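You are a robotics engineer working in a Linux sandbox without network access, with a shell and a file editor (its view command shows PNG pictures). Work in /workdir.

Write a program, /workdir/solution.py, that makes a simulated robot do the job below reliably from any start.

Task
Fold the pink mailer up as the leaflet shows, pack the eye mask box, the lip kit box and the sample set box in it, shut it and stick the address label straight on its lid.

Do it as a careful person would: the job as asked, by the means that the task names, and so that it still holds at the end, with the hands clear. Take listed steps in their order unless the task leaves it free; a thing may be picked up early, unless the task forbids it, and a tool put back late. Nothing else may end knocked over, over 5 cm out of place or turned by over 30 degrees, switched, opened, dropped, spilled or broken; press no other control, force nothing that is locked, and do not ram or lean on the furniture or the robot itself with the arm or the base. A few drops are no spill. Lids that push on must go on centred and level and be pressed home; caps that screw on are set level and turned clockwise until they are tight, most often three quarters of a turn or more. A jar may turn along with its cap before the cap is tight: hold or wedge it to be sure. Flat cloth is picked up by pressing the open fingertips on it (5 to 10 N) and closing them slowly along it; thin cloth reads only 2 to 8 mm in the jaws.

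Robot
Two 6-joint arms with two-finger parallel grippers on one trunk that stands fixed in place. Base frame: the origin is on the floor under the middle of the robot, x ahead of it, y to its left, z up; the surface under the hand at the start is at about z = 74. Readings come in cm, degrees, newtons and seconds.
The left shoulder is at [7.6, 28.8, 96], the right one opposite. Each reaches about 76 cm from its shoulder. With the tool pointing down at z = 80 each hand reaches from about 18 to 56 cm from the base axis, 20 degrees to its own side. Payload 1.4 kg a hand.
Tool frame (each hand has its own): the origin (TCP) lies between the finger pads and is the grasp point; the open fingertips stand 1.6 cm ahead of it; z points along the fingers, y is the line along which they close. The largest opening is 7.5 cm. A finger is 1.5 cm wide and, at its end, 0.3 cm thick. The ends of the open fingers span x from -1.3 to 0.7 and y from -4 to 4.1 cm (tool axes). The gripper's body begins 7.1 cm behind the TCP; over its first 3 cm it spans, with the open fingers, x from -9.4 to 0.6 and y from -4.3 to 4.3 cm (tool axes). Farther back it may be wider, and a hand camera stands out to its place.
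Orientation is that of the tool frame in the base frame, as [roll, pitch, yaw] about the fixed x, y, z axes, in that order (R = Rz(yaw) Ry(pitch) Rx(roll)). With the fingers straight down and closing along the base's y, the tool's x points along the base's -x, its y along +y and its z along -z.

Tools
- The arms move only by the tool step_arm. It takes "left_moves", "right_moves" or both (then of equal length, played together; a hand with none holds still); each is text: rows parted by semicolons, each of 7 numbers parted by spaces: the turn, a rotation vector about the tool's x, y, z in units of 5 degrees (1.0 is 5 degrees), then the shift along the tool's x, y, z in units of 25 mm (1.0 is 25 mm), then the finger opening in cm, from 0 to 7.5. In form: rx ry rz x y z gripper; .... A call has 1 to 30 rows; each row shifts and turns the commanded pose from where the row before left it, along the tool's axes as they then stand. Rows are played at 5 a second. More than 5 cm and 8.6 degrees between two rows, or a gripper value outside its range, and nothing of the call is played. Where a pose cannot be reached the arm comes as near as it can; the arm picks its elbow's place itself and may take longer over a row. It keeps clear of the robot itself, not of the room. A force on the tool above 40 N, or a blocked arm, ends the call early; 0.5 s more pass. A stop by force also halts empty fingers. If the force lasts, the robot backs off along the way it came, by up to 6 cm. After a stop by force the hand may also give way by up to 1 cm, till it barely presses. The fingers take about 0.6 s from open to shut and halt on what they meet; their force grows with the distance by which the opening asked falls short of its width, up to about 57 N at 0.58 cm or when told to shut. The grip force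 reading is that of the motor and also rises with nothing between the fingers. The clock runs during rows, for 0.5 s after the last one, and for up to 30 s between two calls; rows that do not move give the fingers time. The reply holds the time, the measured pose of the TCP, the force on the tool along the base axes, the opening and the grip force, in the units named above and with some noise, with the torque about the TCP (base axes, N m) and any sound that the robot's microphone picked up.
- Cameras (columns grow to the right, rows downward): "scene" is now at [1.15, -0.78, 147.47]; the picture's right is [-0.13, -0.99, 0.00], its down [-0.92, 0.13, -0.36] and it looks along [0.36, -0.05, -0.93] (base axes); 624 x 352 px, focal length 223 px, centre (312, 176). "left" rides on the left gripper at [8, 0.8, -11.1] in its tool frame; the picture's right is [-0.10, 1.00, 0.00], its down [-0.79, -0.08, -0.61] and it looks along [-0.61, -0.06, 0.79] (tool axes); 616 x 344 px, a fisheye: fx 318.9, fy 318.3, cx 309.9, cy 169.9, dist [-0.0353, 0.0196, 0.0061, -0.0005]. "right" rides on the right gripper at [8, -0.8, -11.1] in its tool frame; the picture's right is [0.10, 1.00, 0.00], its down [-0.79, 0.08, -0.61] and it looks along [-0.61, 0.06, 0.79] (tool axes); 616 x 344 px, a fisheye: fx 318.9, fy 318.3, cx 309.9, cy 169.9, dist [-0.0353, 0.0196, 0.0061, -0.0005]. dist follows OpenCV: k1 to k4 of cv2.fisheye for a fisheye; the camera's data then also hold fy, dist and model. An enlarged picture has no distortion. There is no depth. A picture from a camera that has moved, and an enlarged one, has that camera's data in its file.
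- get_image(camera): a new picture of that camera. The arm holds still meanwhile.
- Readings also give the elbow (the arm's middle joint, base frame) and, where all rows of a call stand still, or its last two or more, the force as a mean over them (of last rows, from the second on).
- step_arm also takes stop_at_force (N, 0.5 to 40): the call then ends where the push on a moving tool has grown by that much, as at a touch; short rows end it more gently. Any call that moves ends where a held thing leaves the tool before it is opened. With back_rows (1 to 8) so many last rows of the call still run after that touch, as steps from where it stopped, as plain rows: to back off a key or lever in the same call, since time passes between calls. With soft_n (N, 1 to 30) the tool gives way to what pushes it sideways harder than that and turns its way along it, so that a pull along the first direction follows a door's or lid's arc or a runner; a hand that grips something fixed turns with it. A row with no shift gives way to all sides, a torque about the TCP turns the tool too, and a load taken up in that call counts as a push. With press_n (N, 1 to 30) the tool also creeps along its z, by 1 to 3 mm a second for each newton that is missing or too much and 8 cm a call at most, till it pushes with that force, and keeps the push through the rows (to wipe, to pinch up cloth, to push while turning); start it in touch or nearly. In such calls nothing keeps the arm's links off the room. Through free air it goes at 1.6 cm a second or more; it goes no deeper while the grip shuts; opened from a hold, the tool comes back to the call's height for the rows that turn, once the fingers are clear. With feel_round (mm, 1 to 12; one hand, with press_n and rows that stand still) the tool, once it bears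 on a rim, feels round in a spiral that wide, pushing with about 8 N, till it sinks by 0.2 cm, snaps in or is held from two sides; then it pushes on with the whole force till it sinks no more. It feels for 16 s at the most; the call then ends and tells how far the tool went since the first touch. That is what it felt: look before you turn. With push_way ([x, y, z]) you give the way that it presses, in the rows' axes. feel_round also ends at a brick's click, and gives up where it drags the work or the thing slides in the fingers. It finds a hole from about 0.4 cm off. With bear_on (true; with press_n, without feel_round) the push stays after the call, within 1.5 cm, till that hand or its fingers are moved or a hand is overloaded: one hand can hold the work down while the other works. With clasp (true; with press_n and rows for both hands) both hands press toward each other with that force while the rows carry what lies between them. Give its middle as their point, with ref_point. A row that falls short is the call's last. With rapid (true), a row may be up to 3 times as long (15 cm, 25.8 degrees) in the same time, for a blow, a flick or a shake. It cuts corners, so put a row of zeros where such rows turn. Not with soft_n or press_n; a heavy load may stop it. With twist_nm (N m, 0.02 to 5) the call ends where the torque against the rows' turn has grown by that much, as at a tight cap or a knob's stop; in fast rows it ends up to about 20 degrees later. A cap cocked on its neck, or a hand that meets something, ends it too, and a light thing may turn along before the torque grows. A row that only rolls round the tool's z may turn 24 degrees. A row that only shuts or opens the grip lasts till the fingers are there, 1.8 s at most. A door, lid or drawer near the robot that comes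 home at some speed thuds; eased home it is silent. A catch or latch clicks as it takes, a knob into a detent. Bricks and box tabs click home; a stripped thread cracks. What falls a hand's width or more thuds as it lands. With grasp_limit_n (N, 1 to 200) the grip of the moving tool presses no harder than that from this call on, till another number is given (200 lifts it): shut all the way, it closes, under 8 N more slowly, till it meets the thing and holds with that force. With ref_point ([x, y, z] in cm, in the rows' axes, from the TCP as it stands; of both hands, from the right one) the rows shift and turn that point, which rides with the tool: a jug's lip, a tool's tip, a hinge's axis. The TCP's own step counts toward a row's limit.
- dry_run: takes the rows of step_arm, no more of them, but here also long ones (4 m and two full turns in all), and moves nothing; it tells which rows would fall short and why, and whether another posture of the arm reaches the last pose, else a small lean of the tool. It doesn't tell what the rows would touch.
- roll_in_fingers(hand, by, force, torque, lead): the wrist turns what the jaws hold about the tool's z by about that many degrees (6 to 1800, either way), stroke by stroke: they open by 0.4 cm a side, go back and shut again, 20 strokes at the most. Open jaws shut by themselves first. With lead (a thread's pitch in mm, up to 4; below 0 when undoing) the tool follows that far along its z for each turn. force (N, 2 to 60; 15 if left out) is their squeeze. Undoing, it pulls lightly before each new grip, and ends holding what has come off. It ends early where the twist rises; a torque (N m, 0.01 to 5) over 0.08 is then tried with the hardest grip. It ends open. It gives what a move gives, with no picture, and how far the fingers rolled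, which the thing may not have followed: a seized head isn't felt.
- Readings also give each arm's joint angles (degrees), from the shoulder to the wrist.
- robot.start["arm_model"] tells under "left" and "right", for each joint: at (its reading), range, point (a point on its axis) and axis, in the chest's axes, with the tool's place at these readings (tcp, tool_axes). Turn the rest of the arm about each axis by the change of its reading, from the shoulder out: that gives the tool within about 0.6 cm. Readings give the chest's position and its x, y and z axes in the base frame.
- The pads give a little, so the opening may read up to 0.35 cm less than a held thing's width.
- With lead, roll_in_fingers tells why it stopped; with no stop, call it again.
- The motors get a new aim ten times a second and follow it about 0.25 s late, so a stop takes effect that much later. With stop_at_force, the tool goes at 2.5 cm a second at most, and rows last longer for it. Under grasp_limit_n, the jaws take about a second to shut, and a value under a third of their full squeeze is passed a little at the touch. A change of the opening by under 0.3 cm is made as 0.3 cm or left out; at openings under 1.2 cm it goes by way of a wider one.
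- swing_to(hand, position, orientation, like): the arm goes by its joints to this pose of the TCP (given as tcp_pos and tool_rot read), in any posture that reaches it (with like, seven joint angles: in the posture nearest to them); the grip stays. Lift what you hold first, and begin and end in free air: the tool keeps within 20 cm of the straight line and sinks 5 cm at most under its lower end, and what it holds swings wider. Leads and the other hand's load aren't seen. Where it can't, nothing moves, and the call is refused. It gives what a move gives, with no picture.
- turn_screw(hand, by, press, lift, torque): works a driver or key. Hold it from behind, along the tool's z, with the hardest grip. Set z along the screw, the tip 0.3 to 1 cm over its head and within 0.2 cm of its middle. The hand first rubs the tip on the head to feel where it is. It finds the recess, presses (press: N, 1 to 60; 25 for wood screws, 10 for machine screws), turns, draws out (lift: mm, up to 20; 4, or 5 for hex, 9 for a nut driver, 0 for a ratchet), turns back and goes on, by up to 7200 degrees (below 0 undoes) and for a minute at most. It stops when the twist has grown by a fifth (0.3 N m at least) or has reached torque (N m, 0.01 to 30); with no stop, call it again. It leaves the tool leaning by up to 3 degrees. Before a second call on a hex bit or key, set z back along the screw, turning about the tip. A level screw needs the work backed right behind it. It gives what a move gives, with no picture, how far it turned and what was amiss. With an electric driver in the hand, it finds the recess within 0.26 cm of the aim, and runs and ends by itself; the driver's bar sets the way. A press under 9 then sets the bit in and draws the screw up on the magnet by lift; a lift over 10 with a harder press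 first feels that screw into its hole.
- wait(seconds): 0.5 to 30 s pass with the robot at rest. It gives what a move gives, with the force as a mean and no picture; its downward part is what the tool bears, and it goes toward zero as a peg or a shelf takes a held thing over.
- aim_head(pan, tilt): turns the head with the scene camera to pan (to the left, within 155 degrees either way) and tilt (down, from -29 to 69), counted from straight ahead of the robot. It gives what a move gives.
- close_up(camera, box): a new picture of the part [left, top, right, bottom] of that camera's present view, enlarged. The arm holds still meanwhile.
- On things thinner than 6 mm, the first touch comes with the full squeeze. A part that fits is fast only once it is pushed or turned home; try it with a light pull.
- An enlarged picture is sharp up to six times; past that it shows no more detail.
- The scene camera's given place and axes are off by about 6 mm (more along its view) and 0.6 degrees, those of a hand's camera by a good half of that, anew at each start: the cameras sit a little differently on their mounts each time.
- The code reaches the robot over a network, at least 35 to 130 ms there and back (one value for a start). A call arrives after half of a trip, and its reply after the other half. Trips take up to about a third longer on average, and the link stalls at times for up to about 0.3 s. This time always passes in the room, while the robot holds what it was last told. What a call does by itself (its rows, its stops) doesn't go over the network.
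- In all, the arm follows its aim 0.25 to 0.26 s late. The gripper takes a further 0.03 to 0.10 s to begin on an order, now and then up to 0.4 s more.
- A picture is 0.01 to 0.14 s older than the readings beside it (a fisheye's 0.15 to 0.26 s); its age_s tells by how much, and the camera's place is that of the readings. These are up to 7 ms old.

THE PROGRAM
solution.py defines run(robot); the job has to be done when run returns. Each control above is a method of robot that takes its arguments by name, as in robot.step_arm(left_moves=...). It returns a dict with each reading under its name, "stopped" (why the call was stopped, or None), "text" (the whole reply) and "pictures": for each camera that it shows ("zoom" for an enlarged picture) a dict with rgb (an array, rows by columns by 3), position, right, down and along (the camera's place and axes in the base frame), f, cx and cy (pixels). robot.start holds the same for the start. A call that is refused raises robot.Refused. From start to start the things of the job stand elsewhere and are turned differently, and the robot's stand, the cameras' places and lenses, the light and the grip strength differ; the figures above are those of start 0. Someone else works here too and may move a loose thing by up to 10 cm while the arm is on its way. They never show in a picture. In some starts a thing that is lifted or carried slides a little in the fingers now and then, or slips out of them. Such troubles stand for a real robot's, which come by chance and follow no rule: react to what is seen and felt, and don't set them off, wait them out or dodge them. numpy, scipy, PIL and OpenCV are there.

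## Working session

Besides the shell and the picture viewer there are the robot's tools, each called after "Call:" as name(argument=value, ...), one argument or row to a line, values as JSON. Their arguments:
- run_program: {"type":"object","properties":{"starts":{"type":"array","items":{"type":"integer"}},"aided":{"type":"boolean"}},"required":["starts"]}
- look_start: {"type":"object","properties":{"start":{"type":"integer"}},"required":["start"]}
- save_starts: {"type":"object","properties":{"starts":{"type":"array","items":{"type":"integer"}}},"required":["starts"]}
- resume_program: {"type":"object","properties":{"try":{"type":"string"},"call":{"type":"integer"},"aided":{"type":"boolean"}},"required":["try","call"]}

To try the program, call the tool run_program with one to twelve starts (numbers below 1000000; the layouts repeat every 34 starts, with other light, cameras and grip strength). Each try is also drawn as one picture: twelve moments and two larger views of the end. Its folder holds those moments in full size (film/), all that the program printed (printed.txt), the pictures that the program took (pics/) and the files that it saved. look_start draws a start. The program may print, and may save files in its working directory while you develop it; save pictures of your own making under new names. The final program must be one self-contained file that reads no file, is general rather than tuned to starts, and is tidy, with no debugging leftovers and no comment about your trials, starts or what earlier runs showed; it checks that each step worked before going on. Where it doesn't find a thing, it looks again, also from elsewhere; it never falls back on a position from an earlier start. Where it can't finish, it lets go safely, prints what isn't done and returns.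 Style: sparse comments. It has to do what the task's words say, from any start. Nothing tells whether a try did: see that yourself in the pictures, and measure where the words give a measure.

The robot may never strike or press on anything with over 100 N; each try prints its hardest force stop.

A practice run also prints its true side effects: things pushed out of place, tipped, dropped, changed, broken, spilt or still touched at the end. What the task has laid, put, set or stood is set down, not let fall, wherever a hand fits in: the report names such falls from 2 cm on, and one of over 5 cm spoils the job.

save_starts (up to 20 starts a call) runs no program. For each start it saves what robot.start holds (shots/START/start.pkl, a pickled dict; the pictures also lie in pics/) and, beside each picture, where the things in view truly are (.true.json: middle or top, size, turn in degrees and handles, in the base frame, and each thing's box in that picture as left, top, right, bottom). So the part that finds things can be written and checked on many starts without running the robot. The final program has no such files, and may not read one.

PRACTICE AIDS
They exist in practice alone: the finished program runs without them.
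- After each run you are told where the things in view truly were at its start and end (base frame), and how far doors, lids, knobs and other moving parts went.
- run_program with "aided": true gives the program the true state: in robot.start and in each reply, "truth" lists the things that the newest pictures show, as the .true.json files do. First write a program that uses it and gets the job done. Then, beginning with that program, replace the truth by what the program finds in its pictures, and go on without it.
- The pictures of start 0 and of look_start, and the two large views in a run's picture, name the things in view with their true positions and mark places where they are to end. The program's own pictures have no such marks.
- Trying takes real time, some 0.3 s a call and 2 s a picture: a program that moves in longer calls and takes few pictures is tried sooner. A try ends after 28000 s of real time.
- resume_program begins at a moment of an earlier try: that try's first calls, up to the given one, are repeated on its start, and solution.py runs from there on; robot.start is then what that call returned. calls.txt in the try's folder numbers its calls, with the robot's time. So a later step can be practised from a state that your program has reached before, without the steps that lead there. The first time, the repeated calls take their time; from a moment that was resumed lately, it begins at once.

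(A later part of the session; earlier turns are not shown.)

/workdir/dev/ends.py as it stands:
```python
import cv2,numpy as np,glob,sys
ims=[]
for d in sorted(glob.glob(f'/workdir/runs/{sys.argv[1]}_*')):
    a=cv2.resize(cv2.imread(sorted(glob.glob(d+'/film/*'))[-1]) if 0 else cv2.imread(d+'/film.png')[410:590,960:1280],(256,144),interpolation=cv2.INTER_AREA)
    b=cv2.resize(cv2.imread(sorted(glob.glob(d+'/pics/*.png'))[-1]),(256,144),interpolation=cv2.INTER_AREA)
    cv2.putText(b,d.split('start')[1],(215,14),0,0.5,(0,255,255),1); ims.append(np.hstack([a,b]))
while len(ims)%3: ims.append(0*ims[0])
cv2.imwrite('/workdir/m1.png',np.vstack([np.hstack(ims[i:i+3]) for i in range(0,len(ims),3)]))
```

Call:
run_program(
  starts=[229,230,231,232,233,234,235,236,237,238,239],
)

```text
start 229: the program ran to its end; ended at 649 s after 293 calls; force stops 0; side effects: none; picture: runs/139_start229/film.png
truly, at the start (base frame, cm): pink mailer middle [37.6, 11.8, 74.1], turned -115.0 degrees; eye mask box middle [31.1, -30.2, 74.8], turned -85.0 degrees; pink mailer inside top [38.0, 11.6, 74.3], turned -115.0 degrees; lip kit box middle [62.5, -11.8, 74.8], turned -166.0 degrees; sample set box middle [42.3, -23.9, 74.8], turned -168.0 degrees; address label middle [31.8, 45.8, 81.5], turned -105.0 degrees; pink mailer right inner wall middle [29.5, -5.9, 74.1], turned to 0.0 degrees (shut 90.0, open 0.0); pink mailer left front ear middle [34.3, 26.0, 74.1], turned to -0.0 degrees (shut 90.0, open 0.0); pink mailer front wall middle [29.4, 15.5, 74.1], turned to 0.0 degrees (shut 90.0, open 0.0); pink mailer right wall top middle [30.9, -2.8, 74.1], turned to 0.0 degrees (shut 90.0, open 0.0); pink mailer left outer wall middle [42.8, 23.1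, 74.1], turned to -0.0 degrees (shut 90.0, open 0.0); pink mailer right outer wall middle [32.4, 0.4, 74.1], turned to -0.0 degrees (shut 90.0, open 0.0); pink mailer right back ear middle [40.9, -2.5, 74.1], turned to 0.0 degrees (shut 90.0, open 0.0); pink mailer left wall top middle [44.3, 26.3, 74.1], turned to 0.0 degrees (shut 90.0, open 0.0); pink mailer left inner wall middle [45.7, 29.4, 74.1], turned to 0.0 degrees (shut 90.0, open 0.0); pink mailer right front ear middle [24.7, 4.9, 74.1], turned to -0.0 degrees (shut 90.0, open 0.0)
truly, at the end (base frame, cm): pink mailer middle [46.4, -0.4, 74.1], turned -100.0 degrees; pink mailer inside top [46.8, -0.5, 74.3], turned -100.0 degrees; address label middle [45.9, -2.5, 80.4], turned -100.0 degrees; label feeder middle [35.3, 44.9, 77.7], turned -105.0 degrees; pink mailer right wall top middle [44.8, -9.3, 80.5], turned to 80.9 degrees (shut 90.0, open 0.0); pink mailer right front ear middle [41.6, -8.6, 77.2], turned to 89.7 degrees (shut 90.0, open 0.0)
truly, parts that move: pink mailer right inner wall turns from 90 (shut) to 0 (open) degrees: 0 at the start, 0 to 109.5 on the way, 98.3 at the end; pink mailer left front ear turns from 90 (shut) to 0 (open) degrees: -0 at the start, -0 to 161.5 on the way, 89.5 at the end; pink mailer front wall turns from 90 (shut) to 0 (open) degrees: 0 at the start, 0 to 89.5 on the way, 89.4 at the end; pink mailer right wall top turns from 90 (shut) to 0 (open) degrees: 0 at the start, 0 to 98.8 on the way, 80.9 at the end; pink mailer left outer wall turns from 90 (shut) to 0 (open) degrees: -0 at the start, -0 to 90.4 on the way, 89.6 at the end; pink mailer right outer wall turns from 90 (shut) to 0 (open) degrees: -0 at the start, -5 to 90.4 on the way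, 89.6 at the end; pink mailer right back ear turns from 90 (shut) to 0 (open) degrees: 0 at the start, 0 to 144.8 on the way, 89.5 at the end; pink mailer left wall top turns from 90 (shut) to 0 (open) degrees: 0 at the start, 0 to 99.1 on the way, 82.5 at the end
The mailer is folded, packed, shut and labelled.

start 230: the program ran to its end; ended at 738 s after 338 calls; force stops 0; side effects: none; picture: runs/139_start230/film.png
truly, at the start (base frame, cm): pink mailer middle [39.6, -3.3, 74.1], turned -104.0 degrees; eye mask box middle [54.1, -31.5, 74.8], turned 105.0 degrees; pink mailer inside top [40.0, -3.4, 74.3], turned -104.0 degrees; lip kit box middle [41.9, -44.3, 74.8], turned -42.0 degrees; sample set box middle [27.4, -35.2, 74.8], turned -44.0 degrees; address label middle [35.0, 40.5, 81.5], turned -58.0 degrees; pink mailer right inner wall middle [34.9, -22.2, 74.1], turned to 0.0 degrees (shut 90.0, open 0.0); pink mailer right wall top middle [35.7, -18.8, 74.1], turned to 0.0 degrees (shut 90.0, open 0.0); pink mailer front wall middle [30.8, -1.1, 74.1], turned to 0.0 degrees (shut 90.0, open 0.0); pink mailer left front ear middle [33.7, 10.1, 74.1], turned to -0.0 degrees (shut 90.0, open 0.0); pink mailer right outer wall middle [36.5, -15.5, 74.1], turned to -0.0 degrees (shut 90.0, open 0.0); pink mailer right front ear middle [28.1, -12.4, 74.1], turned to -0.0 degrees (shut 90.0, open 0.0); pink mailer right back ear middle [45.4, -16.8, 74.1], turned to 0.0 degrees (shut 90.0, open 0.0); pink mailer left outer wall middle [42.6, 8.8, 74.1], turned to -0.0 degrees (shut 90.0, open 0.0); pink mailer left wall top middle [43.5, 12.2, 74.1], turned to 0.0 degrees (shut 90.0, open 0.0); pink mailer left inner wall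 middle [44.3, 15.5, 74.1], turned to 0.0 degrees (shut 90.0, open 0.0)
truly, at the end (base frame, cm): address label middle [43.2, 4.5, 80.4], turned -75.0 degrees; label feeder middle [38.0, 42.4, 77.7], turned -58.0 degrees; pink mailer left wall top middle [40.5, 15.5, 80.5], turned to 78.8 degrees (shut 90.0, open 0.0); pink mailer left outer wall middle [40.4, 15.8, 77.3], turned to 89.7 degrees (shut 90.0, open 0.0); pink mailer left inner wall middle [40.6, 15.1, 77.5], turned to 100.5 degrees (shut 90.0, open 0.0); pink mailer left lid wing middle [40.9, 14.2, 77.9], turned to 103.1 degrees (shut 90.0, open 0.0); mailer leaflet middle [61.0, 38.4, 87.3], turned -92.0 degrees; pink mailer lid middle [42.8, 6.7, 80.2], turned to 91.3 degrees (shut 90.0, open 0.0)
truly, parts that move: pink mailer right inner wall turns from 90 (shut) to 0 (open) degrees: 0 at the start, 0 to 109.5 on the way, 98.1 at the end; pink mailer right wall top turns from 90 (shut) to 0 (open) degrees: 0 at the start, 0 to 98.5 on the way, 81.2 at the end; pink mailer front wall turns from 90 (shut) to 0 (open) degrees: 0 at the start, 0 to 89.5 on the way, 89.4 at the end; pink mailer left front ear turns from 90 (shut) to 0 (open) degrees: -0 at the start, -0 to 164 on the way, 89.6 at the end; pink mailer right outer wall turns from 90 (shut) to 0 (open) degrees: -0 at the start, -2.9 to 90.4 on the way, 89.6 at the end; pink mailer right front ear turns from 90 (shut) to 0 (open) degrees: -0 at the start, -0 to 172 on the way, 89.5 at the end; pink mailer right back ear turns from 90 (shut) to 0 (open) degrees: 0 at the start, 0 to 152.5 on the way, 89.5 at the end; pink mailer left outer wall turns from 90 (shut) to 0 (open) degrees: -0 at the start, -0 to 90.9 on the way, 89.7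 at the end
The mailer is folded, packed, shut and labelled.

start 231: the program ran to its end; ended at 666 s after 298 calls; force stops 0; side effects: none; picture: runs/139_start231/film.png
truly, at the start (base frame, cm): pink mailer middle [38.1, 15.7, 74.1], turned -99.0 degrees; eye mask box middle [48.9, -7.0, 74.8], turned -161.0 degrees; pink mailer inside top [38.5, 15.7, 74.3], turned -99.0 degrees; lip kit box middle [31.9, -20.2, 74.8], turned -113.0 degrees; sample set box middle [61.5, -25.5, 74.8], turned 149.0 degrees; address label middle [37.4, 50.2, 81.5], turned -101.0 degrees; pink mailer front wall middle [29.1, 17.1, 74.1], turned to 0.0 degrees (shut 90.0, open 0.0); pink mailer left front ear middle [31.0, 28.6, 74.1], turned to -0.0 degrees (shut 90.0, open 0.0); pink mailer left outer wall middle [40.0, 28.1, 74.1], turned to -0.0 degrees (shut 90.0, open 0.0); pink mailer left wall top middle [40.5, 31.5, 74.1], turned to 0.0 degrees (shut 90.0, open 0.0); pink mailer back wall middle [47.0, 14.4, 74.1], turned to -0.0 degrees (shut 90.0, open 0.0); pink mailer left back ear middle [48.6, 25.9, 74.1], turned to 0.0 degrees (shut 90.0, open 0.0); pink mailer right front ear middle [27.5, 5.6, 74.1], turned to -0.0 degrees (shut 90.0, open 0.0); pink mailer left inner wall middle [41.0, 34.9, 74.1], turned to 0.0 degrees (shut 90.0, open 0.0); pink mailer right outer wall middle [36.2, 3.4, 74.1], turned to -0.0 degrees (shut 90.0, open 0.0); pink mailer right wall top middle [35.6, -0.1, 74.1], turned to 0.0 degrees (shut 90.0, open 0.0)
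truly, at the end (base frame, cm): pink mailer middle [46.8, 0.5, 74.1], turned -97.0 degrees; address label middle [46.5, -1.6, 80.4], turned -97.0 degrees; label feeder middle [40.9, 49.5, 77.7], turned -101.0 degrees; pink mailer right wall top middle [45.7, -8.5, 80.5], turned to 80.5 degrees (shut 90.0, open 0.0)
truly, parts that move: pink mailer front wall turns from 90 (shut) to 0 (open) degrees: 0 at the start, 0 to 89.4 on the way, 89.4 at the end; pink mailer left front ear turns from 90 (shut) to 0 (open) degrees: -0 at the start, -0 to 159 on the way, 89.7 at the end; pink mailer left outer wall turns from 90 (shut) to 0 (open) degrees: -0 at the start, -0 to 90.4 on the way, 89.6 at the end; pink mailer left wall top turns from 90 (shut) to 0 (open) degrees: 0 at the start, 0 to 98.6 on the way, 84.3 at the end; pink mailer back wall turns from 90 (shut) to 0 (open) degrees: -0 at the start, -0.3 to 138.1 on the way, 90.9 at the end; pink mailer left back ear turns from 90 (shut) to 0 (open) degrees: 0 at the start, -1.1 to 159.7 on the way, 89.5 at the end; pink mailer right front ear turns from 90 (shut) to 0 (open) degrees: -0 at the start, -0 to 172 on the way, 89.6 at the end; pink mailer left inner wall turns from 90 (shut) to 0 (open) degrees: 0 at the start, 0 to 106.7 on the way, 95 at the end
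The mailer is folded, packed, shut and labelled.

start 232: the program ran to its end; ended at 649 s after 293 calls; force stops 0; side effects: none; picture: runs/139_start232/film.png
truly, at the start (base frame, cm): pink mailer middle [37.3, -2.6, 74.1], turned -146.0 degrees; eye mask box middle [25.1, -34.1, 74.8], turned 165.0 degrees; pink mailer inside top [37.5, -3.0, 74.3], turned -146.0 degrees; lip kit box middle [43.0, -38.0, 74.8], turned -53.0 degrees; sample set box middle [34.6, -33.6, 74.8], turned -89.0 degrees; address label middle [27.3, 39.9, 81.5], turned -120.0 degrees; label feeder middle [30.4, 38.1, 77.7], turned -120.0 degrees; pink mailer right lid wing middle [38.5, -23.5, 74.1], turned to 0.0 degrees (shut 90.0, open 0.0); pink mailer right back ear middle [32.6, -16.5, 74.1], turned to 0.0 degrees (shut 90.0, open 0.0); mailer leaflet middle [56.4, 40.4, 87.3], turned -85.0 degrees; pink mailer tuck flap middle [52.0, -24.6, 74.1], turned to -0.0 degrees (shut 90.0, open 0.0); pink mailer lid middle [47.3, -17.5, 74.1], turned to -0.0 degrees (shut 90.0, open 0.0); pink mailer right inner wall middle [21.1, -13.5, 74.1], turned to 0.0 degrees (shut 90.0, open 0.0); pink mailer right wall top middle [24.0, -11.5, 74.1], turned to 0.0 degrees (shut 90.0, open 0.0); pink mailer back wall middle [42.3, -10.2, 74.1], turned to -0.0 degrees (shut 90.0, open 0.0); pink mailer right outer wall middle [26.9, -9.6, 74.1], turned to -0.0 degrees (shut 90.0, open 0.0)
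truly, at the end (base frame, cm): pink mailer middle [42.1, -2.0, 74.1], turned -96.0 degrees; address label middle [42.0, -3.7, 80.4], turned -96.0 degrees; label feeder middle [30.4, 38.1, 77.7], turned -120.0 degrees; mailer leaflet middle [56.4, 40.4, 87.3], turned -85.0 degrees; pink mailer right wall top middle [41.1, -11.0, 80.5], turned to 81.2 degrees (shut 90.0, open 0.0); pink mailer right front ear middle [37.8, -10.6, 77.2], turned to 89.5 degrees (shut 90.0, open 0.0); pink mailer right outer wall middle [41.1, -11.3, 77.3], turned to 89.6 degrees (shut 90.0, open 0.0); pink mailer right inner wall middle [41.2, -10.6, 77.5], turned to 98.1 degrees (shut 90.0, open 0.0); pink mailer right lid wing middle [41.3, -9.7, 77.9], turned to 103.1 degrees (shut 90.0, open 0.0)
truly, parts that move: pink mailer right lid wing turns from 90 (shut) to 0 (open) degrees: 0 at the start, -26.1 to 172 on the way, 103.1 at the end; pink mailer right back ear turns from 90 (shut) to 0 (open) degrees: 0 at the start, -0.6 to 151.4 on the way, 89.5 at the end; pink mailer tuck flap turns from 90 (shut) to 0 (open) degrees: -0 at the start, -0 to 115.3 on the way, 88.1 at the end; pink mailer lid turns from 90 (shut) to 0 (open) degrees: -0 at the start, -1.5 to 91.5 on the way, 91.5 at the end; pink mailer right inner wall turns from 90 (shut) to 0 (open) degrees: 0 at the start, 0 to 110.4 on the way, 98.1 at the end; pink mailer right wall top turns from 90 (shut) to 0 (open) degrees: 0 at the start, 0 to 99.2 on the way, 81.2 at the end; pink mailer back wall turns from 90 (shut) to 0 (open) degrees: -0 at the start, -0.7 to 137.6 on the way, 90.9 at the end; pink mailer right outer wall turns from 90 (shut) to 0 (open) degrees: -0 at the start, -4.2 to 90.4 on the way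, 89.6 at the end
The mailer is folded, packed, shut and labelled.

start 233: the program ran to its end; ended at 690 s after 322 calls; force stops 0; side effects: none; picture: runs/139_start233/film.png
truly, at the start (base frame, cm): pink mailer middle [28.2, 21.7, 74.1], turned -104.0 degrees; eye mask box middle [25.2, -15.1, 74.8], turned -15.0 degrees; pink mailer inside top [28.6, 21.6, 74.3], turned -104.0 degrees; lip kit box middle [52.2, -25.3, 74.8], turned 41.0 degrees; sample set box middle [41.1, -11.9, 74.8], turned -42.0 degrees; address label middle [28.0, 56.1, 81.5], turned -119.0 degrees; pink mailer left outer wall middle [31.2, 33.8, 74.1], turned to -0.0 degrees (shut 90.0, open 0.0); pink mailer front wall middle [19.4, 23.9, 74.1], turned to 0.0 degrees (shut 90.0, open 0.0); pink mailer left front ear middle [22.4, 35.1, 74.1], turned to -0.0 degrees (shut 90.0, open 0.0); pink mailer left wall top middle [32.1, 37.2, 74.1], turned to 0.0 degrees (shut 90.0, open 0.0); pink mailer left back ear middle [39.7, 30.8, 74.1], turned to 0.0 degrees (shut 90.0, open 0.0); pink mailer back wall middle [37.0, 19.5, 74.1], turned to -0.0 degrees (shut 90.0, open 0.0); pink mailer left inner wall middle [32.9, 40.5, 74.1], turned to 0.0 degrees (shut 90.0, open 0.0); pink mailer right outer wall middle [25.1, 9.6, 74.1], turned to -0.0 degrees (shut 90.0, open 0.0); pink mailer right front ear middle [16.7, 12.6, 74.1], turned to -0.0 degrees (shut 90.0, open 0.0); pink mailer left lid wing middle [48.2, 27.5, 74.1], turned to 0.0 degrees (shut 90.0, open 0.0)
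truly, at the end (base frame, cm): pink mailer middle [45.7, -0.3, 74.1], turned -110.0 degrees; pink mailer inside top [46.1, -0.4, 74.3], turned -110.0 degrees; address label middle [44.8, -1.9, 80.4], turned -109.0 degrees; label feeder middle [31.1, 54.3, 77.7], turned -119.0 degrees; mailer leaflet middle [55.5, 55.8, 87.3], turned -93.0 degrees; pink mailer right wall top middle [42.6, -8.7, 80.5], turned to 81.3 degrees (shut 90.0, open 0.0)
truly, parts that move: pink mailer left outer wall turns from 90 (shut) to 0 (open) degrees: -0 at the start, -0 to 90.6 on the way, 90.4 at the end; pink mailer front wall turns from 90 (shut) to 0 (open) degrees: 0 at the start, 0 to 89.5 on the way, 89.4 at the end; pink mailer left front ear turns from 90 (shut) to 0 (open) degrees: -0 at the start, -0 to 151.2 on the way, 90.5 at the end; pink mailer left wall top turns from 90 (shut) to 0 (open) degrees: 0 at the start, 0 to 84 on the way, 77.2 at the end; pink mailer left back ear turns from 90 (shut) to 0 (open) degrees: 0 at the start, -1.2 to 170.9 on the way, 90.7 at the end; pink mailer back wall turns from 90 (shut) to 0 (open) degrees: -0 at the start, -0.4 to 137.8 on the way, 90.9 at the end; pink mailer left inner wall turns from 90 (shut) to 0 (open) degrees: 0 at the start, 0 to 109.1 on the way, 101.9 at the end; pink mailer right outer wall turns from 90 (shut) to 0 (open) degrees: -0 at the start, -3.1 to 90.4 on the way, 89.6 at the end
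The mailer is folded, packed, shut and labelled.

start 234: the program ran to its end; ended at 645 s after 286 calls; force stops 0; side effects: none; picture: runs/139_start234/film.png
truly, at the start (base frame, cm): pink mailer middle [39.9, 2.8, 74.1], turned -101.0 degrees; eye mask box middle [63.2, -18.2, 74.8], turned 13.0 degrees; pink mailer inside top [40.3, 2.7, 74.3], turned -101.0 degrees; lip kit box middle [62.4, -37.7, 74.8], turned 35.0 degrees; sample set box middle [52.5, -30.5, 74.8], turned -93.0 degrees; address label middle [48.7, 35.8, 81.5], turned -64.0 degrees; label feeder middle [51.9, 37.4, 77.7], turned -64.0 degrees; pink mailer left inner wall middle [43.7, 21.8, 74.1], turned to 0.0 degrees (shut 90.0, open 0.0); pink mailer left wall top middle [43.0, 18.4, 74.1], turned to 0.0 degrees (shut 90.0, open 0.0); mailer leaflet middle [71.8, 39.7, 87.3], turned -89.0 degrees; pink mailer left front ear middle [33.4, 15.9, 74.1], turned to -0.0 degrees (shut 90.0, open 0.0); pink mailer left outer wall middle [42.3, 15.0, 74.1], turned to -0.0 degrees (shut 90.0, open 0.0); pink mailer right inner wall middle [36.1, -16.3, 74.1], turned to 0.0 degrees (shut 90.0, open 0.0)
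truly, at the end (base frame, cm): address label middle [43.6, 5.5, 80.4], turned -79.0 degrees; label feeder middle [51.9, 37.4, 77.7], turned -64.0 degrees; pink mailer left wall top middle [41.5, 15.9, 80.5], turned to 82.3 degrees (shut 90.0, open 0.0); pink mailer left outer wall middle [41.5, 16.3, 77.3], turned to 89.6 degrees (shut 90.0, open 0.0); pink mailer left inner wall middle [41.6, 15.6, 77.4], turned to 97.0 degrees (shut 90.0, open 0.0); pink mailer left lid wing middle [41.9, 14.6, 77.9], turned to 103.1 degrees (shut 90.0, open 0.0)
truly, parts that move: pink mailer left inner wall turns from 90 (shut) to 0 (open) degrees: 0 at the start, 0 to 105.8 on the way, 97 at the end; pink mailer left wall top turns from 90 (shut) to 0 (open) degrees: 0 at the start, 0 to 99.1 on the way, 82.3 at the end; pink mailer left front ear turns from 90 (shut) to 0 (open) degrees: -0 at the start, -0 to 167.3 on the way, 89.6 at the end; pink mailer left outer wall turns from 90 (shut) to 0 (open) degrees: -0 at the start, -0 to 90.5 on the way, 89.6 at the end; pink mailer right inner wall turns from 90 (shut) to 0 (open) degrees: 0 at the start, 0 to 106.8 on the way, 97.8 at the end; pink mailer right front ear turns from 90 (shut) to 0 (open) degrees: -0 at the start, -0 to 172 on the way, 89.5 at the end; pink mailer right outer wall turns from 90 (shut) to 0 (open) degrees: -0 at the start, -2.2 to 90.4 on the way, 89.6 at the end; pink mailer front wall turns from 90 (shut) to 0 (open) degrees: 0 at the start, 0 to 89.5 on the way, 89.4 at the end
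The mailer is folded, packed, shut and labelled.

start 235: the program ran to its end; ended at 718 s after 340 calls; force stops 0; side effects: none; picture: runs/139_start235/film.png
truly, at the start (base frame, cm): pink mailer middle [32.4, -6.9, 74.1], turned -84.0 degrees; eye mask box middle [27.3, -35.6, 74.8], turned -41.0 degrees; pink mailer inside top [32.8, -6.9, 74.3], turned -84.0 degrees; lip kit box middle [55.2, -40.9, 74.8], turned -113.0 degrees; sample set box middle [58.7, -26.2, 74.8], turned 40.0 degrees; address label middle [28.3, 40.9, 81.5], turned -98.0 degrees; pink mailer left front ear middle [22.4, 3.7, 74.1], turned to -0.0 degrees (shut 90.0, open 0.0); pink mailer left outer wall middle [31.2, 5.5, 74.1], turned to -0.0 degrees (shut 90.0, open 0.0); pink mailer left wall top middle [30.8, 9.0, 74.1], turned to 0.0 degrees (shut 90.0, open 0.0); pink mailer front wall middle [23.5, -7.8, 74.1], turned to 0.0 degrees (shut 90.0, open 0.0); pink mailer left inner wall middle [30.5, 12.4, 74.1], turned to 0.0 degrees (shut 90.0, open 0.0); pink mailer left back ear middle [40.1, 5.5, 74.1], turned to 0.0 degrees (shut 90.0, open 0.0); pink mailer right inner wall middle [34.4, -26.3, 74.1], turned to 0.0 degrees (shut 90.0, open 0.0); pink mailer right wall top middle [34.0, -22.8, 74.1], turned to 0.0 degrees (shut 90.0, open 0.0); pink mailer back wall middle [41.5, -6.0, 74.1], turned to -0.0 degrees (shut 90.0, open 0.0); pink mailer right outer wall middle [33.7, -19.4, 74.1], turned to -0.0 degrees (shut 90.0, open 0.0)
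truly, at the end (base frame, cm): pink mailer middle [41.7, -1.7, 74.1], turned -109.0 degrees; address label middle [40.8, -3.5, 80.4], turned -109.0 degrees; label feeder middle [31.8, 40.4, 77.7], turned -98.0 degrees; mailer leaflet middle [55.5, 39.9, 87.3], turned -93.0 degrees; pink mailer right wall top middle [38.7, -10.2, 80.5], turned to 81.3 degrees (shut 90.0, open 0.0); pink mailer right outer wall middle [38.6, -10.5, 77.3], turned to 89.6 degrees (shut 90.0, open 0.0); pink mailer right front ear middle [35.6, -9.1, 77.2], turned to 89.6 degrees (shut 90.0, open 0.0); pink mailer right inner wall middle [38.8, -9.9, 77.5], turned to 97.9 degrees (shut 90.0, open 0.0); pink mailer right lid wing middle [39.2, -9.0, 77.9], turned to 103.0 degrees (shut 90.0, open 0.0)
truly, parts that move: pink mailer left front ear turns from 90 (shut) to 0 (open) degrees: -0 at the start, -0 to 163.1 on the way, 89.7 at the end; pink mailer left outer wall turns from 90 (shut) to 0 (open) degrees: -0 at the start, -0 to 90.5 on the way, 89.6 at the end; pink mailer left wall top turns from 90 (shut) to 0 (open) degrees: 0 at the start, 0 to 93.7 on the way, 82.1 at the end; pink mailer front wall turns from 90 (shut) to 0 (open) degrees: 0 at the start, 0 to 90.3 on the way, 89.4 at the end; pink mailer left inner wall turns from 90 (shut) to 0 (open) degrees: 0 at the start, 0 to 110.8 on the way, 97.2 at the end; pink mailer left back ear turns from 90 (shut) to 0 (open) degrees: 0 at the start, -1.1 to 168 on the way, 89.8 at the end; pink mailer right inner wall turns from 90 (shut) to 0 (open) degrees: 0 at the start, 0 to 108.2 on the way, 97.9 at the end; pink mailer right wall top turns from 90 (shut) to 0 (open) degrees: 0 at the start, 0 to 98.2 on the way,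 81.3 at the end
The mailer is folded, packed, shut and labelled.

start 236: the program ran to its end; ended at 692 s after 316 calls; force stops 0; side effects: none; picture: runs/139_start236/film.png
truly, at the start (base frame, cm): pink mailer middle [38.5, -10.3, 74.1], turned 4.0 degrees; eye mask box middle [30.5, -40.9, 74.8], turned 5.0 degrees; pink mailer inside top [38.5, -9.9, 74.3], turned 4.0 degrees; lip kit box middle [49.1, -29.9, 74.8], turned -54.0 degrees; sample set box middle [35.2, -30.5, 74.8], turned 167.0 degrees; address label middle [31.6, 38.2, 81.5], turned -90.0 degrees; pink mailer left back ear middle [26.3, -2.2, 74.1], turned to 0.0 degrees (shut 90.0, open 0.0); pink mailer left lid wing middle [26.7, 6.9, 74.1], turned to 0.0 degrees (shut 90.0, open 0.0); pink mailer left front ear middle [27.5, -20.0, 74.1], turned to -0.0 degrees (shut 90.0, open 0.0); pink mailer back wall middle [37.9, -1.3, 74.1], turned to -0.0 degrees (shut 90.0, open 0.0); pink mailer front wall middle [39.1, -19.3, 74.1], turned to 0.0 degrees (shut 90.0, open 0.0); pink mailer lid middle [37.2, 7.6, 74.1], turned to -0.0 degrees (shut 90.0, open 0.0); pink mailer left outer wall middle [26.0, -11.2, 74.1], turned to -0.0 degrees (shut 90.0, open 0.0); pink mailer left wall top middle [22.6, -11.4, 74.1], turned to 0.0 degrees (shut 90.0, open 0.0); pink mailer left inner wall middle [19.1, -11.7, 74.1], turned to 0.0 degrees (shut 90.0, open 0.0); pink mailer tuck flap middle [36.6, 16.1, 74.1], turned to -0.0 degrees (shut 90.0, open 0.0)
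truly, at the end (base frame, cm): pink mailer middle [43.1, 6.3, 74.1], turned -80.0 degrees; address label middle [43.3, 4.4, 80.4], turned -80.0 degrees; label feeder middle [35.1, 38.2, 77.7], turned -90.0 degrees; pink mailer left wall top middle [41.5, 15.2, 80.5], turned to 83.7 degrees (shut 90.0, open 0.0); mailer leaflet middle [58.5, 43.6, 87.3], turned -89.0 degrees; pink mailer left outer wall middle [41.4, 15.5, 77.3], turned to 89.6 degrees (shut 90.0, open 0.0); pink mailer left inner wall middle [41.6, 14.8, 77.4], turned to 95.6 degrees (shut 90.0, open 0.0); pink mailer left lid wing middle [41.8, 13.9, 77.9], turned to 103.1 degrees (shut 90.0, open 0.0)
truly, parts that move: pink mailer left back ear turns from 90 (shut) to 0 (open) degrees: 0 at the start, -0.6 to 167.3 on the way, 89.6 at the end; pink mailer left lid wing turns from 90 (shut) to 0 (open) degrees: 0 at the start, -1.3 to 172 on the way, 103.1 at the end; pink mailer left front ear turns from 90 (shut) to 0 (open) degrees: -0 at the start, -0 to 162 on the way, 89.5 at the end; pink mailer back wall turns from 90 (shut) to 0 (open) degrees: -0 at the start, -1.2 to 136.3 on the way, 91.1 at the end; pink mailer front wall turns from 90 (shut) to 0 (open) degrees: 0 at the start, 0 to 89.5 on the way, 89.3 at the end; pink mailer lid turns from 90 (shut) to 0 (open) degrees: -0 at the start, -2.5 to 91.4 on the way, 91.3 at the end; pink mailer left outer wall turns from 90 (shut) to 0 (open) degrees: -0 at the start, -0 to 90.5 on the way, 89.6 at the end; pink mailer left wall top turns from 90 (shut) to 0 (open) degrees: 0 at the start, 0 to 97.4 on the way, 83.7 at the end
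The mailer is folded, packed, shut and labelled.

start 237: the program ran to its end; ended at 624 s after 287 calls; force stops 0; side effects: none; picture: runs/139_start237/film.png
truly, at the start (base frame, cm): pink mailer middle [36.3, 11.3, 74.1], turned -106.0 degrees; eye mask box middle [59.8, -13.4, 74.8], turned -96.0 degrees; pink mailer inside top [36.7, 11.2, 74.3], turned -106.0 degrees; lip kit box middle [27.4, -38.9, 74.8], turned -107.0 degrees; sample set box middle [32.1, -27.4, 74.8], turned 175.0 degrees; address label middle [29.3, 39.5, 81.5], turned -58.0 degrees; pink mailer front wall middle [27.7, 13.9, 74.1], turned to 0.0 degrees (shut 90.0, open 0.0); pink mailer right front ear middle [24.5, 2.7, 74.1], turned to -0.0 degrees (shut 90.0, open 0.0); pink mailer left front ear middle [31.0, 25.0, 74.1], turned to -0.0 degrees (shut 90.0, open 0.0); pink mailer right outer wall middle [32.8, -0.7, 74.1], turned to -0.0 degrees (shut 90.0, open 0.0); pink mailer left outer wall middle [39.8, 23.3, 74.1], turned to -0.0 degrees (shut 90.0, open 0.0); pink mailer back wall middle [45.0, 8.8, 74.1], turned to -0.0 degrees (shut 90.0, open 0.0); pink mailer right wall top middle [31.8, -4.0, 74.1], turned to 0.0 degrees (shut 90.0, open 0.0); pink mailer left wall top middle [40.8, 26.7, 74.1], turned to 0.0 degrees (shut 90.0, open 0.0); pink mailer right back ear middle [41.6, -2.3, 74.1], turned to 0.0 degrees (shut 90.0, open 0.0); pink mailer left back ear middle [48.1, 20.0, 74.1], turned to 0.0 degrees (shut 90.0, open 0.0)
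truly, at the end (base frame, cm): pink mailer middle [43.0, 6.8, 74.1], turned -81.0 degrees; address label middle [43.2, 4.7, 80.4], turned -81.0 degrees; label feeder middle [32.3, 41.3, 77.7], turned -58.0 degrees; pink mailer left wall top middle [41.6, 15.7, 80.5], turned to 83.4 degrees (shut 90.0, open 0.0); mailer leaflet middle [59.0, 45.1, 87.3], turned -95.0 degrees; pink mailer left outer wall middle [41.6, 16.0, 77.3], turned to 89.6 degrees (shut 90.0, open 0.0); pink mailer left inner wall middle [41.7, 15.3, 77.4], turned to 95.9 degrees (shut 90.0, open 0.0); pink mailer left lid wing middle [41.9, 14.4, 77.9], turned to 103.1 degrees (shut 90.0, open 0.0)
truly, parts that move: pink mailer front wall turns from 90 (shut) to 0 (open) degrees: 0 at the start, 0 to 90.1 on the way, 89.4 at the end; pink mailer right front ear turns from 90 (shut) to 0 (open) degrees: -0 at the start, -0 to 172 on the way, 89.5 at the end; pink mailer left front ear turns from 90 (shut) to 0 (open) degrees: -0 at the start, -0 to 160.6 on the way, 89.5 at the end; pink mailer right outer wall turns from 90 (shut) to 0 (open) degrees: -0 at the start, -2.5 to 90.4 on the way, 89.6 at the end; pink mailer left outer wall turns from 90 (shut) to 0 (open) degrees: -0 at the start, -0 to 90.5 on the way, 89.6 at the end; pink mailer back wall turns from 90 (shut) to 0 (open) degrees: -0 at the start, -1.1 to 137.1 on the way, 90.8 at the end; pink mailer right wall top turns from 90 (shut) to 0 (open) degrees: 0 at the start, 0 to 98.8 on the way, 82.8 at the end; pink mailer left wall top turns from 90 (shut) to 0 (open) degrees: 0 at the start, 0 to 96.6 on the way, 83.4 at the end
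The mailer is folded, packed, shut and labelled.

start 238: the program ran to its end; ended at 699 s after 349 calls; force stops 0; side effects: none; picture: runs/139_start238/film.png
truly, at the start (base frame, cm): pink mailer middle [30.8, 7.3, 74.1], turned -103.0 degrees; eye mask box middle [32.4, -26.6, 74.8], turned 145.0 degrees; pink mailer inside top [31.2, 7.2, 74.3], turned -103.0 degrees; lip kit box middle [26.0, -43.5, 74.8], turned -168.0 degrees; sample set box middle [51.3, -22.8, 74.8], turned -83.0 degrees; address label middle [21.4, 38.8, 81.5], turned -83.0 degrees; pink mailer front wall middle [22.0, 9.2, 74.1], turned to 0.0 degrees (shut 90.0, open 0.0); pink mailer right outer wall middle [28.1, -4.9, 74.1], turned to -0.0 degrees (shut 90.0, open 0.0); pink mailer right front ear middle [19.6, -2.1, 74.1], turned to -0.0 degrees (shut 90.0, open 0.0); pink mailer right wall top middle [27.4, -8.3, 74.1], turned to 0.0 degrees (shut 90.0, open 0.0); pink mailer back wall middle [39.7, 5.3, 74.1], turned to -0.0 degrees (shut 90.0, open 0.0); pink mailer right back ear middle [37.0, -6.0, 74.1], turned to 0.0 degrees (shut 90.0, open 0.0); pink mailer right inner wall middle [26.6, -11.7, 74.1], turned to 0.0 degrees (shut 90.0, open 0.0); pink mailer left front ear middle [24.7, 20.6, 74.1], turned to -0.0 degrees (shut 90.0, open 0.0); pink mailer left outer wall middle [33.5, 19.5, 74.1], turned to -0.0 degrees (shut 90.0, open 0.0); pink mailer left back ear middle [42.1, 16.7, 74.1], turned to 0.0 degrees (shut 90.0, open 0.0)
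truly, at the end (base frame, cm): pink mailer middle [45.9, 0.1, 74.1], turned -97.0 degrees; address label middle [45.5, -1.9, 80.4], turned -97.0 degrees; label feeder middle [25.0, 38.3, 77.7], turned -86.0 degrees; mailer leaflet middle [58.4, 41.2, 87.3], turned -90.0 degrees; pink mailer right wall top middle [44.8, -8.9, 80.5], turned to 81.3 degrees (shut 90.0, open 0.0)
truly, parts that move: pink mailer front wall turns from 90 (shut) to 0 (open) degrees: 0 at the start, 0 to 89.5 on the way, 89.4 at the end; pink mailer right outer wall turns from 90 (shut) to 0 (open) degrees: -0 at the start, -3.9 to 90.4 on the way, 89.6 at the end; pink mailer right front ear turns from 90 (shut) to 0 (open) degrees: -0 at the start, -0 to 172 on the way, 89.6 at the end; pink mailer right wall top turns from 90 (shut) to 0 (open) degrees: 0 at the start, 0 to 99.3 on the way, 81.3 at the end; pink mailer back wall turns from 90 (shut) to 0 (open) degrees: -0 at the start, -1.2 to 137 on the way, 90.9 at the end; pink mailer right back ear turns from 90 (shut) to 0 (open) degrees: 0 at the start, 0 to 150.7 on the way, 89.5 at the end; pink mailer right inner wall turns from 90 (shut) to 0 (open) degrees: 0 at the start, 0 to 106.6 on the way, 98 at the end; pink mailer left front ear turns from 90 (shut) to 0 (open) degrees: -0 at the start, -0 to 158.7 on the way, 89.6 at the end
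The mailer is folded, packed, shut and labelled.

start 239: the program ran to its end; ended at 449 s after 203 calls; force stops 0; side effects: none; picture: runs/139_start239/film.png
truly, at the start (base frame, cm): pink mailer middle [44.4, 11.6, 74.1], turned -94.0 degrees; eye mask box middle [35.6, -21.2, 74.8], turned -5.0 degrees; pink mailer inside top [44.8, 11.5, 74.3], turned -94.0 degrees; lip kit box middle [52.6, -33.5, 74.8], turned 164.0 degrees; sample set box middle [53.6, -12.2, 74.8], turned -136.0 degrees; address label middle [38.1, 45.4, 81.5], turned -112.0 degrees; pink mailer left front ear middle [36.4, 23.8, 74.1], turned to -0.0 degrees (shut 90.0, open 0.0); pink mailer front wall middle [35.4, 12.3, 74.1], turned to 0.0 degrees (shut 90.0, open 0.0); pink mailer left outer wall middle [45.4, 24.0, 74.1], turned to -0.0 degrees (shut 90.0, open 0.0); pink mailer left wall top middle [45.7, 27.5, 74.1], turned to 0.0 degrees (shut 90.0, open 0.0); pink mailer left inner wall middle [45.9, 30.9, 74.1], turned to 0.0 degrees (shut 90.0, open 0.0); pink mailer right front ear middle [34.7, 0.7, 74.1], turned to -0.0 degrees (shut 90.0, open 0.0); pink mailer left back ear middle [54.2, 22.5, 74.1], turned to 0.0 degrees (shut 90.0, open 0.0); pink mailer back wall middle [53.5, 10.9, 74.1], turned to -0.0 degrees (shut 90.0, open 0.0); pink mailer right outer wall middle [43.5, -0.9, 74.1], turned to -0.0 degrees (shut 90.0, open 0.0); label feeder middle [41.4, 44.0, 77.7], turned -112.0 degrees
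truly, at the end (base frame, cm): pink mailer middle [38.6, 4.0, 74.1], turned -92.0 degrees; eye mask box middle [35.3, -28.7, 76.6], turned -12.0 degrees; pink mailer inside top [39.0, 3.9, 74.3], turned -92.0 degrees; lip kit box middle [52.6, -33.5, 74.8], turned 164.0 degrees; sample set box middle [41.9, -38.3, 74.8], turned 180.0 degrees; address label middle [38.1, 45.4, 81.5], turned -112.0 degrees; label feeder middle [41.4, 44.0, 77.7], turned -112.0 degrees; pink mailer left lid wing middle [45.2, 14.3, 86.3], turned to -1.2 degrees (shut 90.0, open 0.0); pink mailer left wall top middle [38.8, 13.0, 80.5], turned to 81.6 degrees (shut 90.0, open 0.0); pink mailer left front ear middle [35.5, 13.1, 77.2], turned to 89.7 degrees (shut 90.0, open 0.0); pink mailer left outer wall middle [38.9, 13.3, 77.3], turned to 89.6 degrees (shut 90.0, open 0.0); pink mailer left inner wall middle [38.8, 12.6, 77.5], turned to 97.7 degrees (shut 90.0, open 0.0); pink mailer left back ear middle [42.2, 12.9, 77.2], turned to 89.6 degrees (shut 90.0, open 0.0); mailer leaflet middle [62.6, 51.8, 87.3], turned -88.0 degrees; pink mailer right lid wing middle [44.6, -6.8, 86.3], turned to -1.3 degrees (shut 90.0, open 0.0); pink mailer tuck flap middle [45.1, 3.8, 94.7], turned to 0.0 degrees (shut 90.0, open 0.0)
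truly, parts that move: pink mailer left front ear turns from 90 (shut) to 0 (open) degrees: -0 at the start, -0 to 164.7 on the way, 89.7 at the end; pink mailer front wall turns from 90 (shut) to 0 (open) degrees: 0 at the start, 0 to 90.8 on the way, 89.3 at the end; pink mailer left outer wall turns from 90 (shut) to 0 (open) degrees: -0 at the start, -0 to 90.5 on the way, 89.6 at the end; pink mailer left wall top turns from 90 (shut) to 0 (open) degrees: 0 at the start, 0 to 98.9 on the way, 81.6 at the end; pink mailer left inner wall turns from 90 (shut) to 0 (open) degrees: 0 at the start, 0 to 106.2 on the way, 97.7 at the end; pink mailer right front ear turns from 90 (shut) to 0 (open) degrees: -0 at the start, -0 to 172 on the way, 89.5 at the end; pink mailer left back ear turns from 90 (shut) to 0 (open) degrees: 0 at the start, -1.2 to 162 on the way, 89.6 at the end; pink mailer back wall turns from 90 (shut) to 0 (open) degrees: -0 at the start, -0.3 to 137.9 on the way, 89 at the end
Stopped: the eye mask box was not found. Not done: pack the boxes, shut the lid, stick on the label.
```

```bash
cd /workdir && python dev/ends.py 139 && cut -c1-170 runs/139_start239/calls.txt | sed -n '25,60p;170,205p'; ls runs/139_start239/pics | grep png | tr '\n' ' '
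```

```text
25 39.2 s step_arm
26 39.4 s close_up
27 43.1 s step_arm
28 43.1 s get_image
29 45.4 s step_arm
30 49.0 s step_arm
31 52.0 s step_arm
32 53.0 s step_arm
33 54.0 s step_arm
34 55.8 s step_arm
35 59.0 s step_arm
36 59.1 s get_image
37 61.5 s step_arm
38 64.7 s step_arm
39 68.7 s step_arm
40 69.7 s step_arm
41 70.7 s step_arm
42 72.5 s step_arm
43 74.9 s step_arm
44 75.0 s close_up
45 79.1 s step_arm
46 84.0 s step_arm
47 84.0 s close_up
48 84.1 s get_image
49 86.8 s step_arm
50 89.2 s step_arm
51 90.8 s step_arm
52 94.2 s step_arm
53 95.9 s step_arm
54 97.1 s step_arm
55 99.1 s step_arm
56 100.9 s step_arm
57 106.1 s step_arm
58 107.7 s step_arm
59 111.5 s step_arm
60 111.6 s close_up
170 398.5 s step_arm
171 399.9 s step_arm
172 401.5 s step_arm
173 402.6 s step_arm
174 404.6 s step_arm
175 408.0 s step_arm
176 408.1 s close_up
177 409.0 s step_arm
178 409.1 s close_up
179 409.3 s close_up
180 412.8 s step_arm
181 412.9 s get_image
182 415.9 s step_arm
183 422.5 s step_arm
184 423.7 s step_arm
185 427.6 s step_arm
186 427.6 s close_up
187 427.8 s close_up
188 430.9 s step_arm
189 431.0 s close_up
190 432.4 s aim_head
191 432.5 s get_image
192 434.2 s aim_head
193 434.3 s get_image
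194 435.7 s aim_head
195 435.8 s get_image
196 440.2 s step_arm
197 440.3 s get_image
198 442.1 s step_arm
199 442.2 s get_image
200 444.7 s step_arm
201 444.8 s get_image
202 447.8 s step_arm
203 449.2 s step_arm
000_left.png 000_right.png 000_scene.png 004_scene.png 005_zoom.png 006_zoom.png 007_zoom.png 008_zoom.png 009_zoom.png 010_zoom.png 011_scene.png 012_zoom.png 015_right.png 017_right.png 020_right.png 024_left.png 026_left.png 029_left.png 031_zoom.png 034_right.png 044_right.png 055_zoom.png 059_zoom.png 060_right.png 076_zoom.png 082_zoom.png 086_zoom.png 087_right.png 100_zoom.png 109_zoom.png 119_zoom.png 133_zoom.png 139_zoom.png 146_zoom.png 148_zoom.png 150_zoom.png 152_zoom.png 157_zoom.png 159_zoom.png 172_zoom.png 173_zoom.png 191_zoom.png 193_zoom.png 211_zoom.png 213_zoom.png 214_zoom.png 216_right.png 222_zoom.png 223_zoom.png 225_zoom.png 227_scene.png 229_scene.png 231_scene.png 233_right.png 235_right.png 237_right.png 
```

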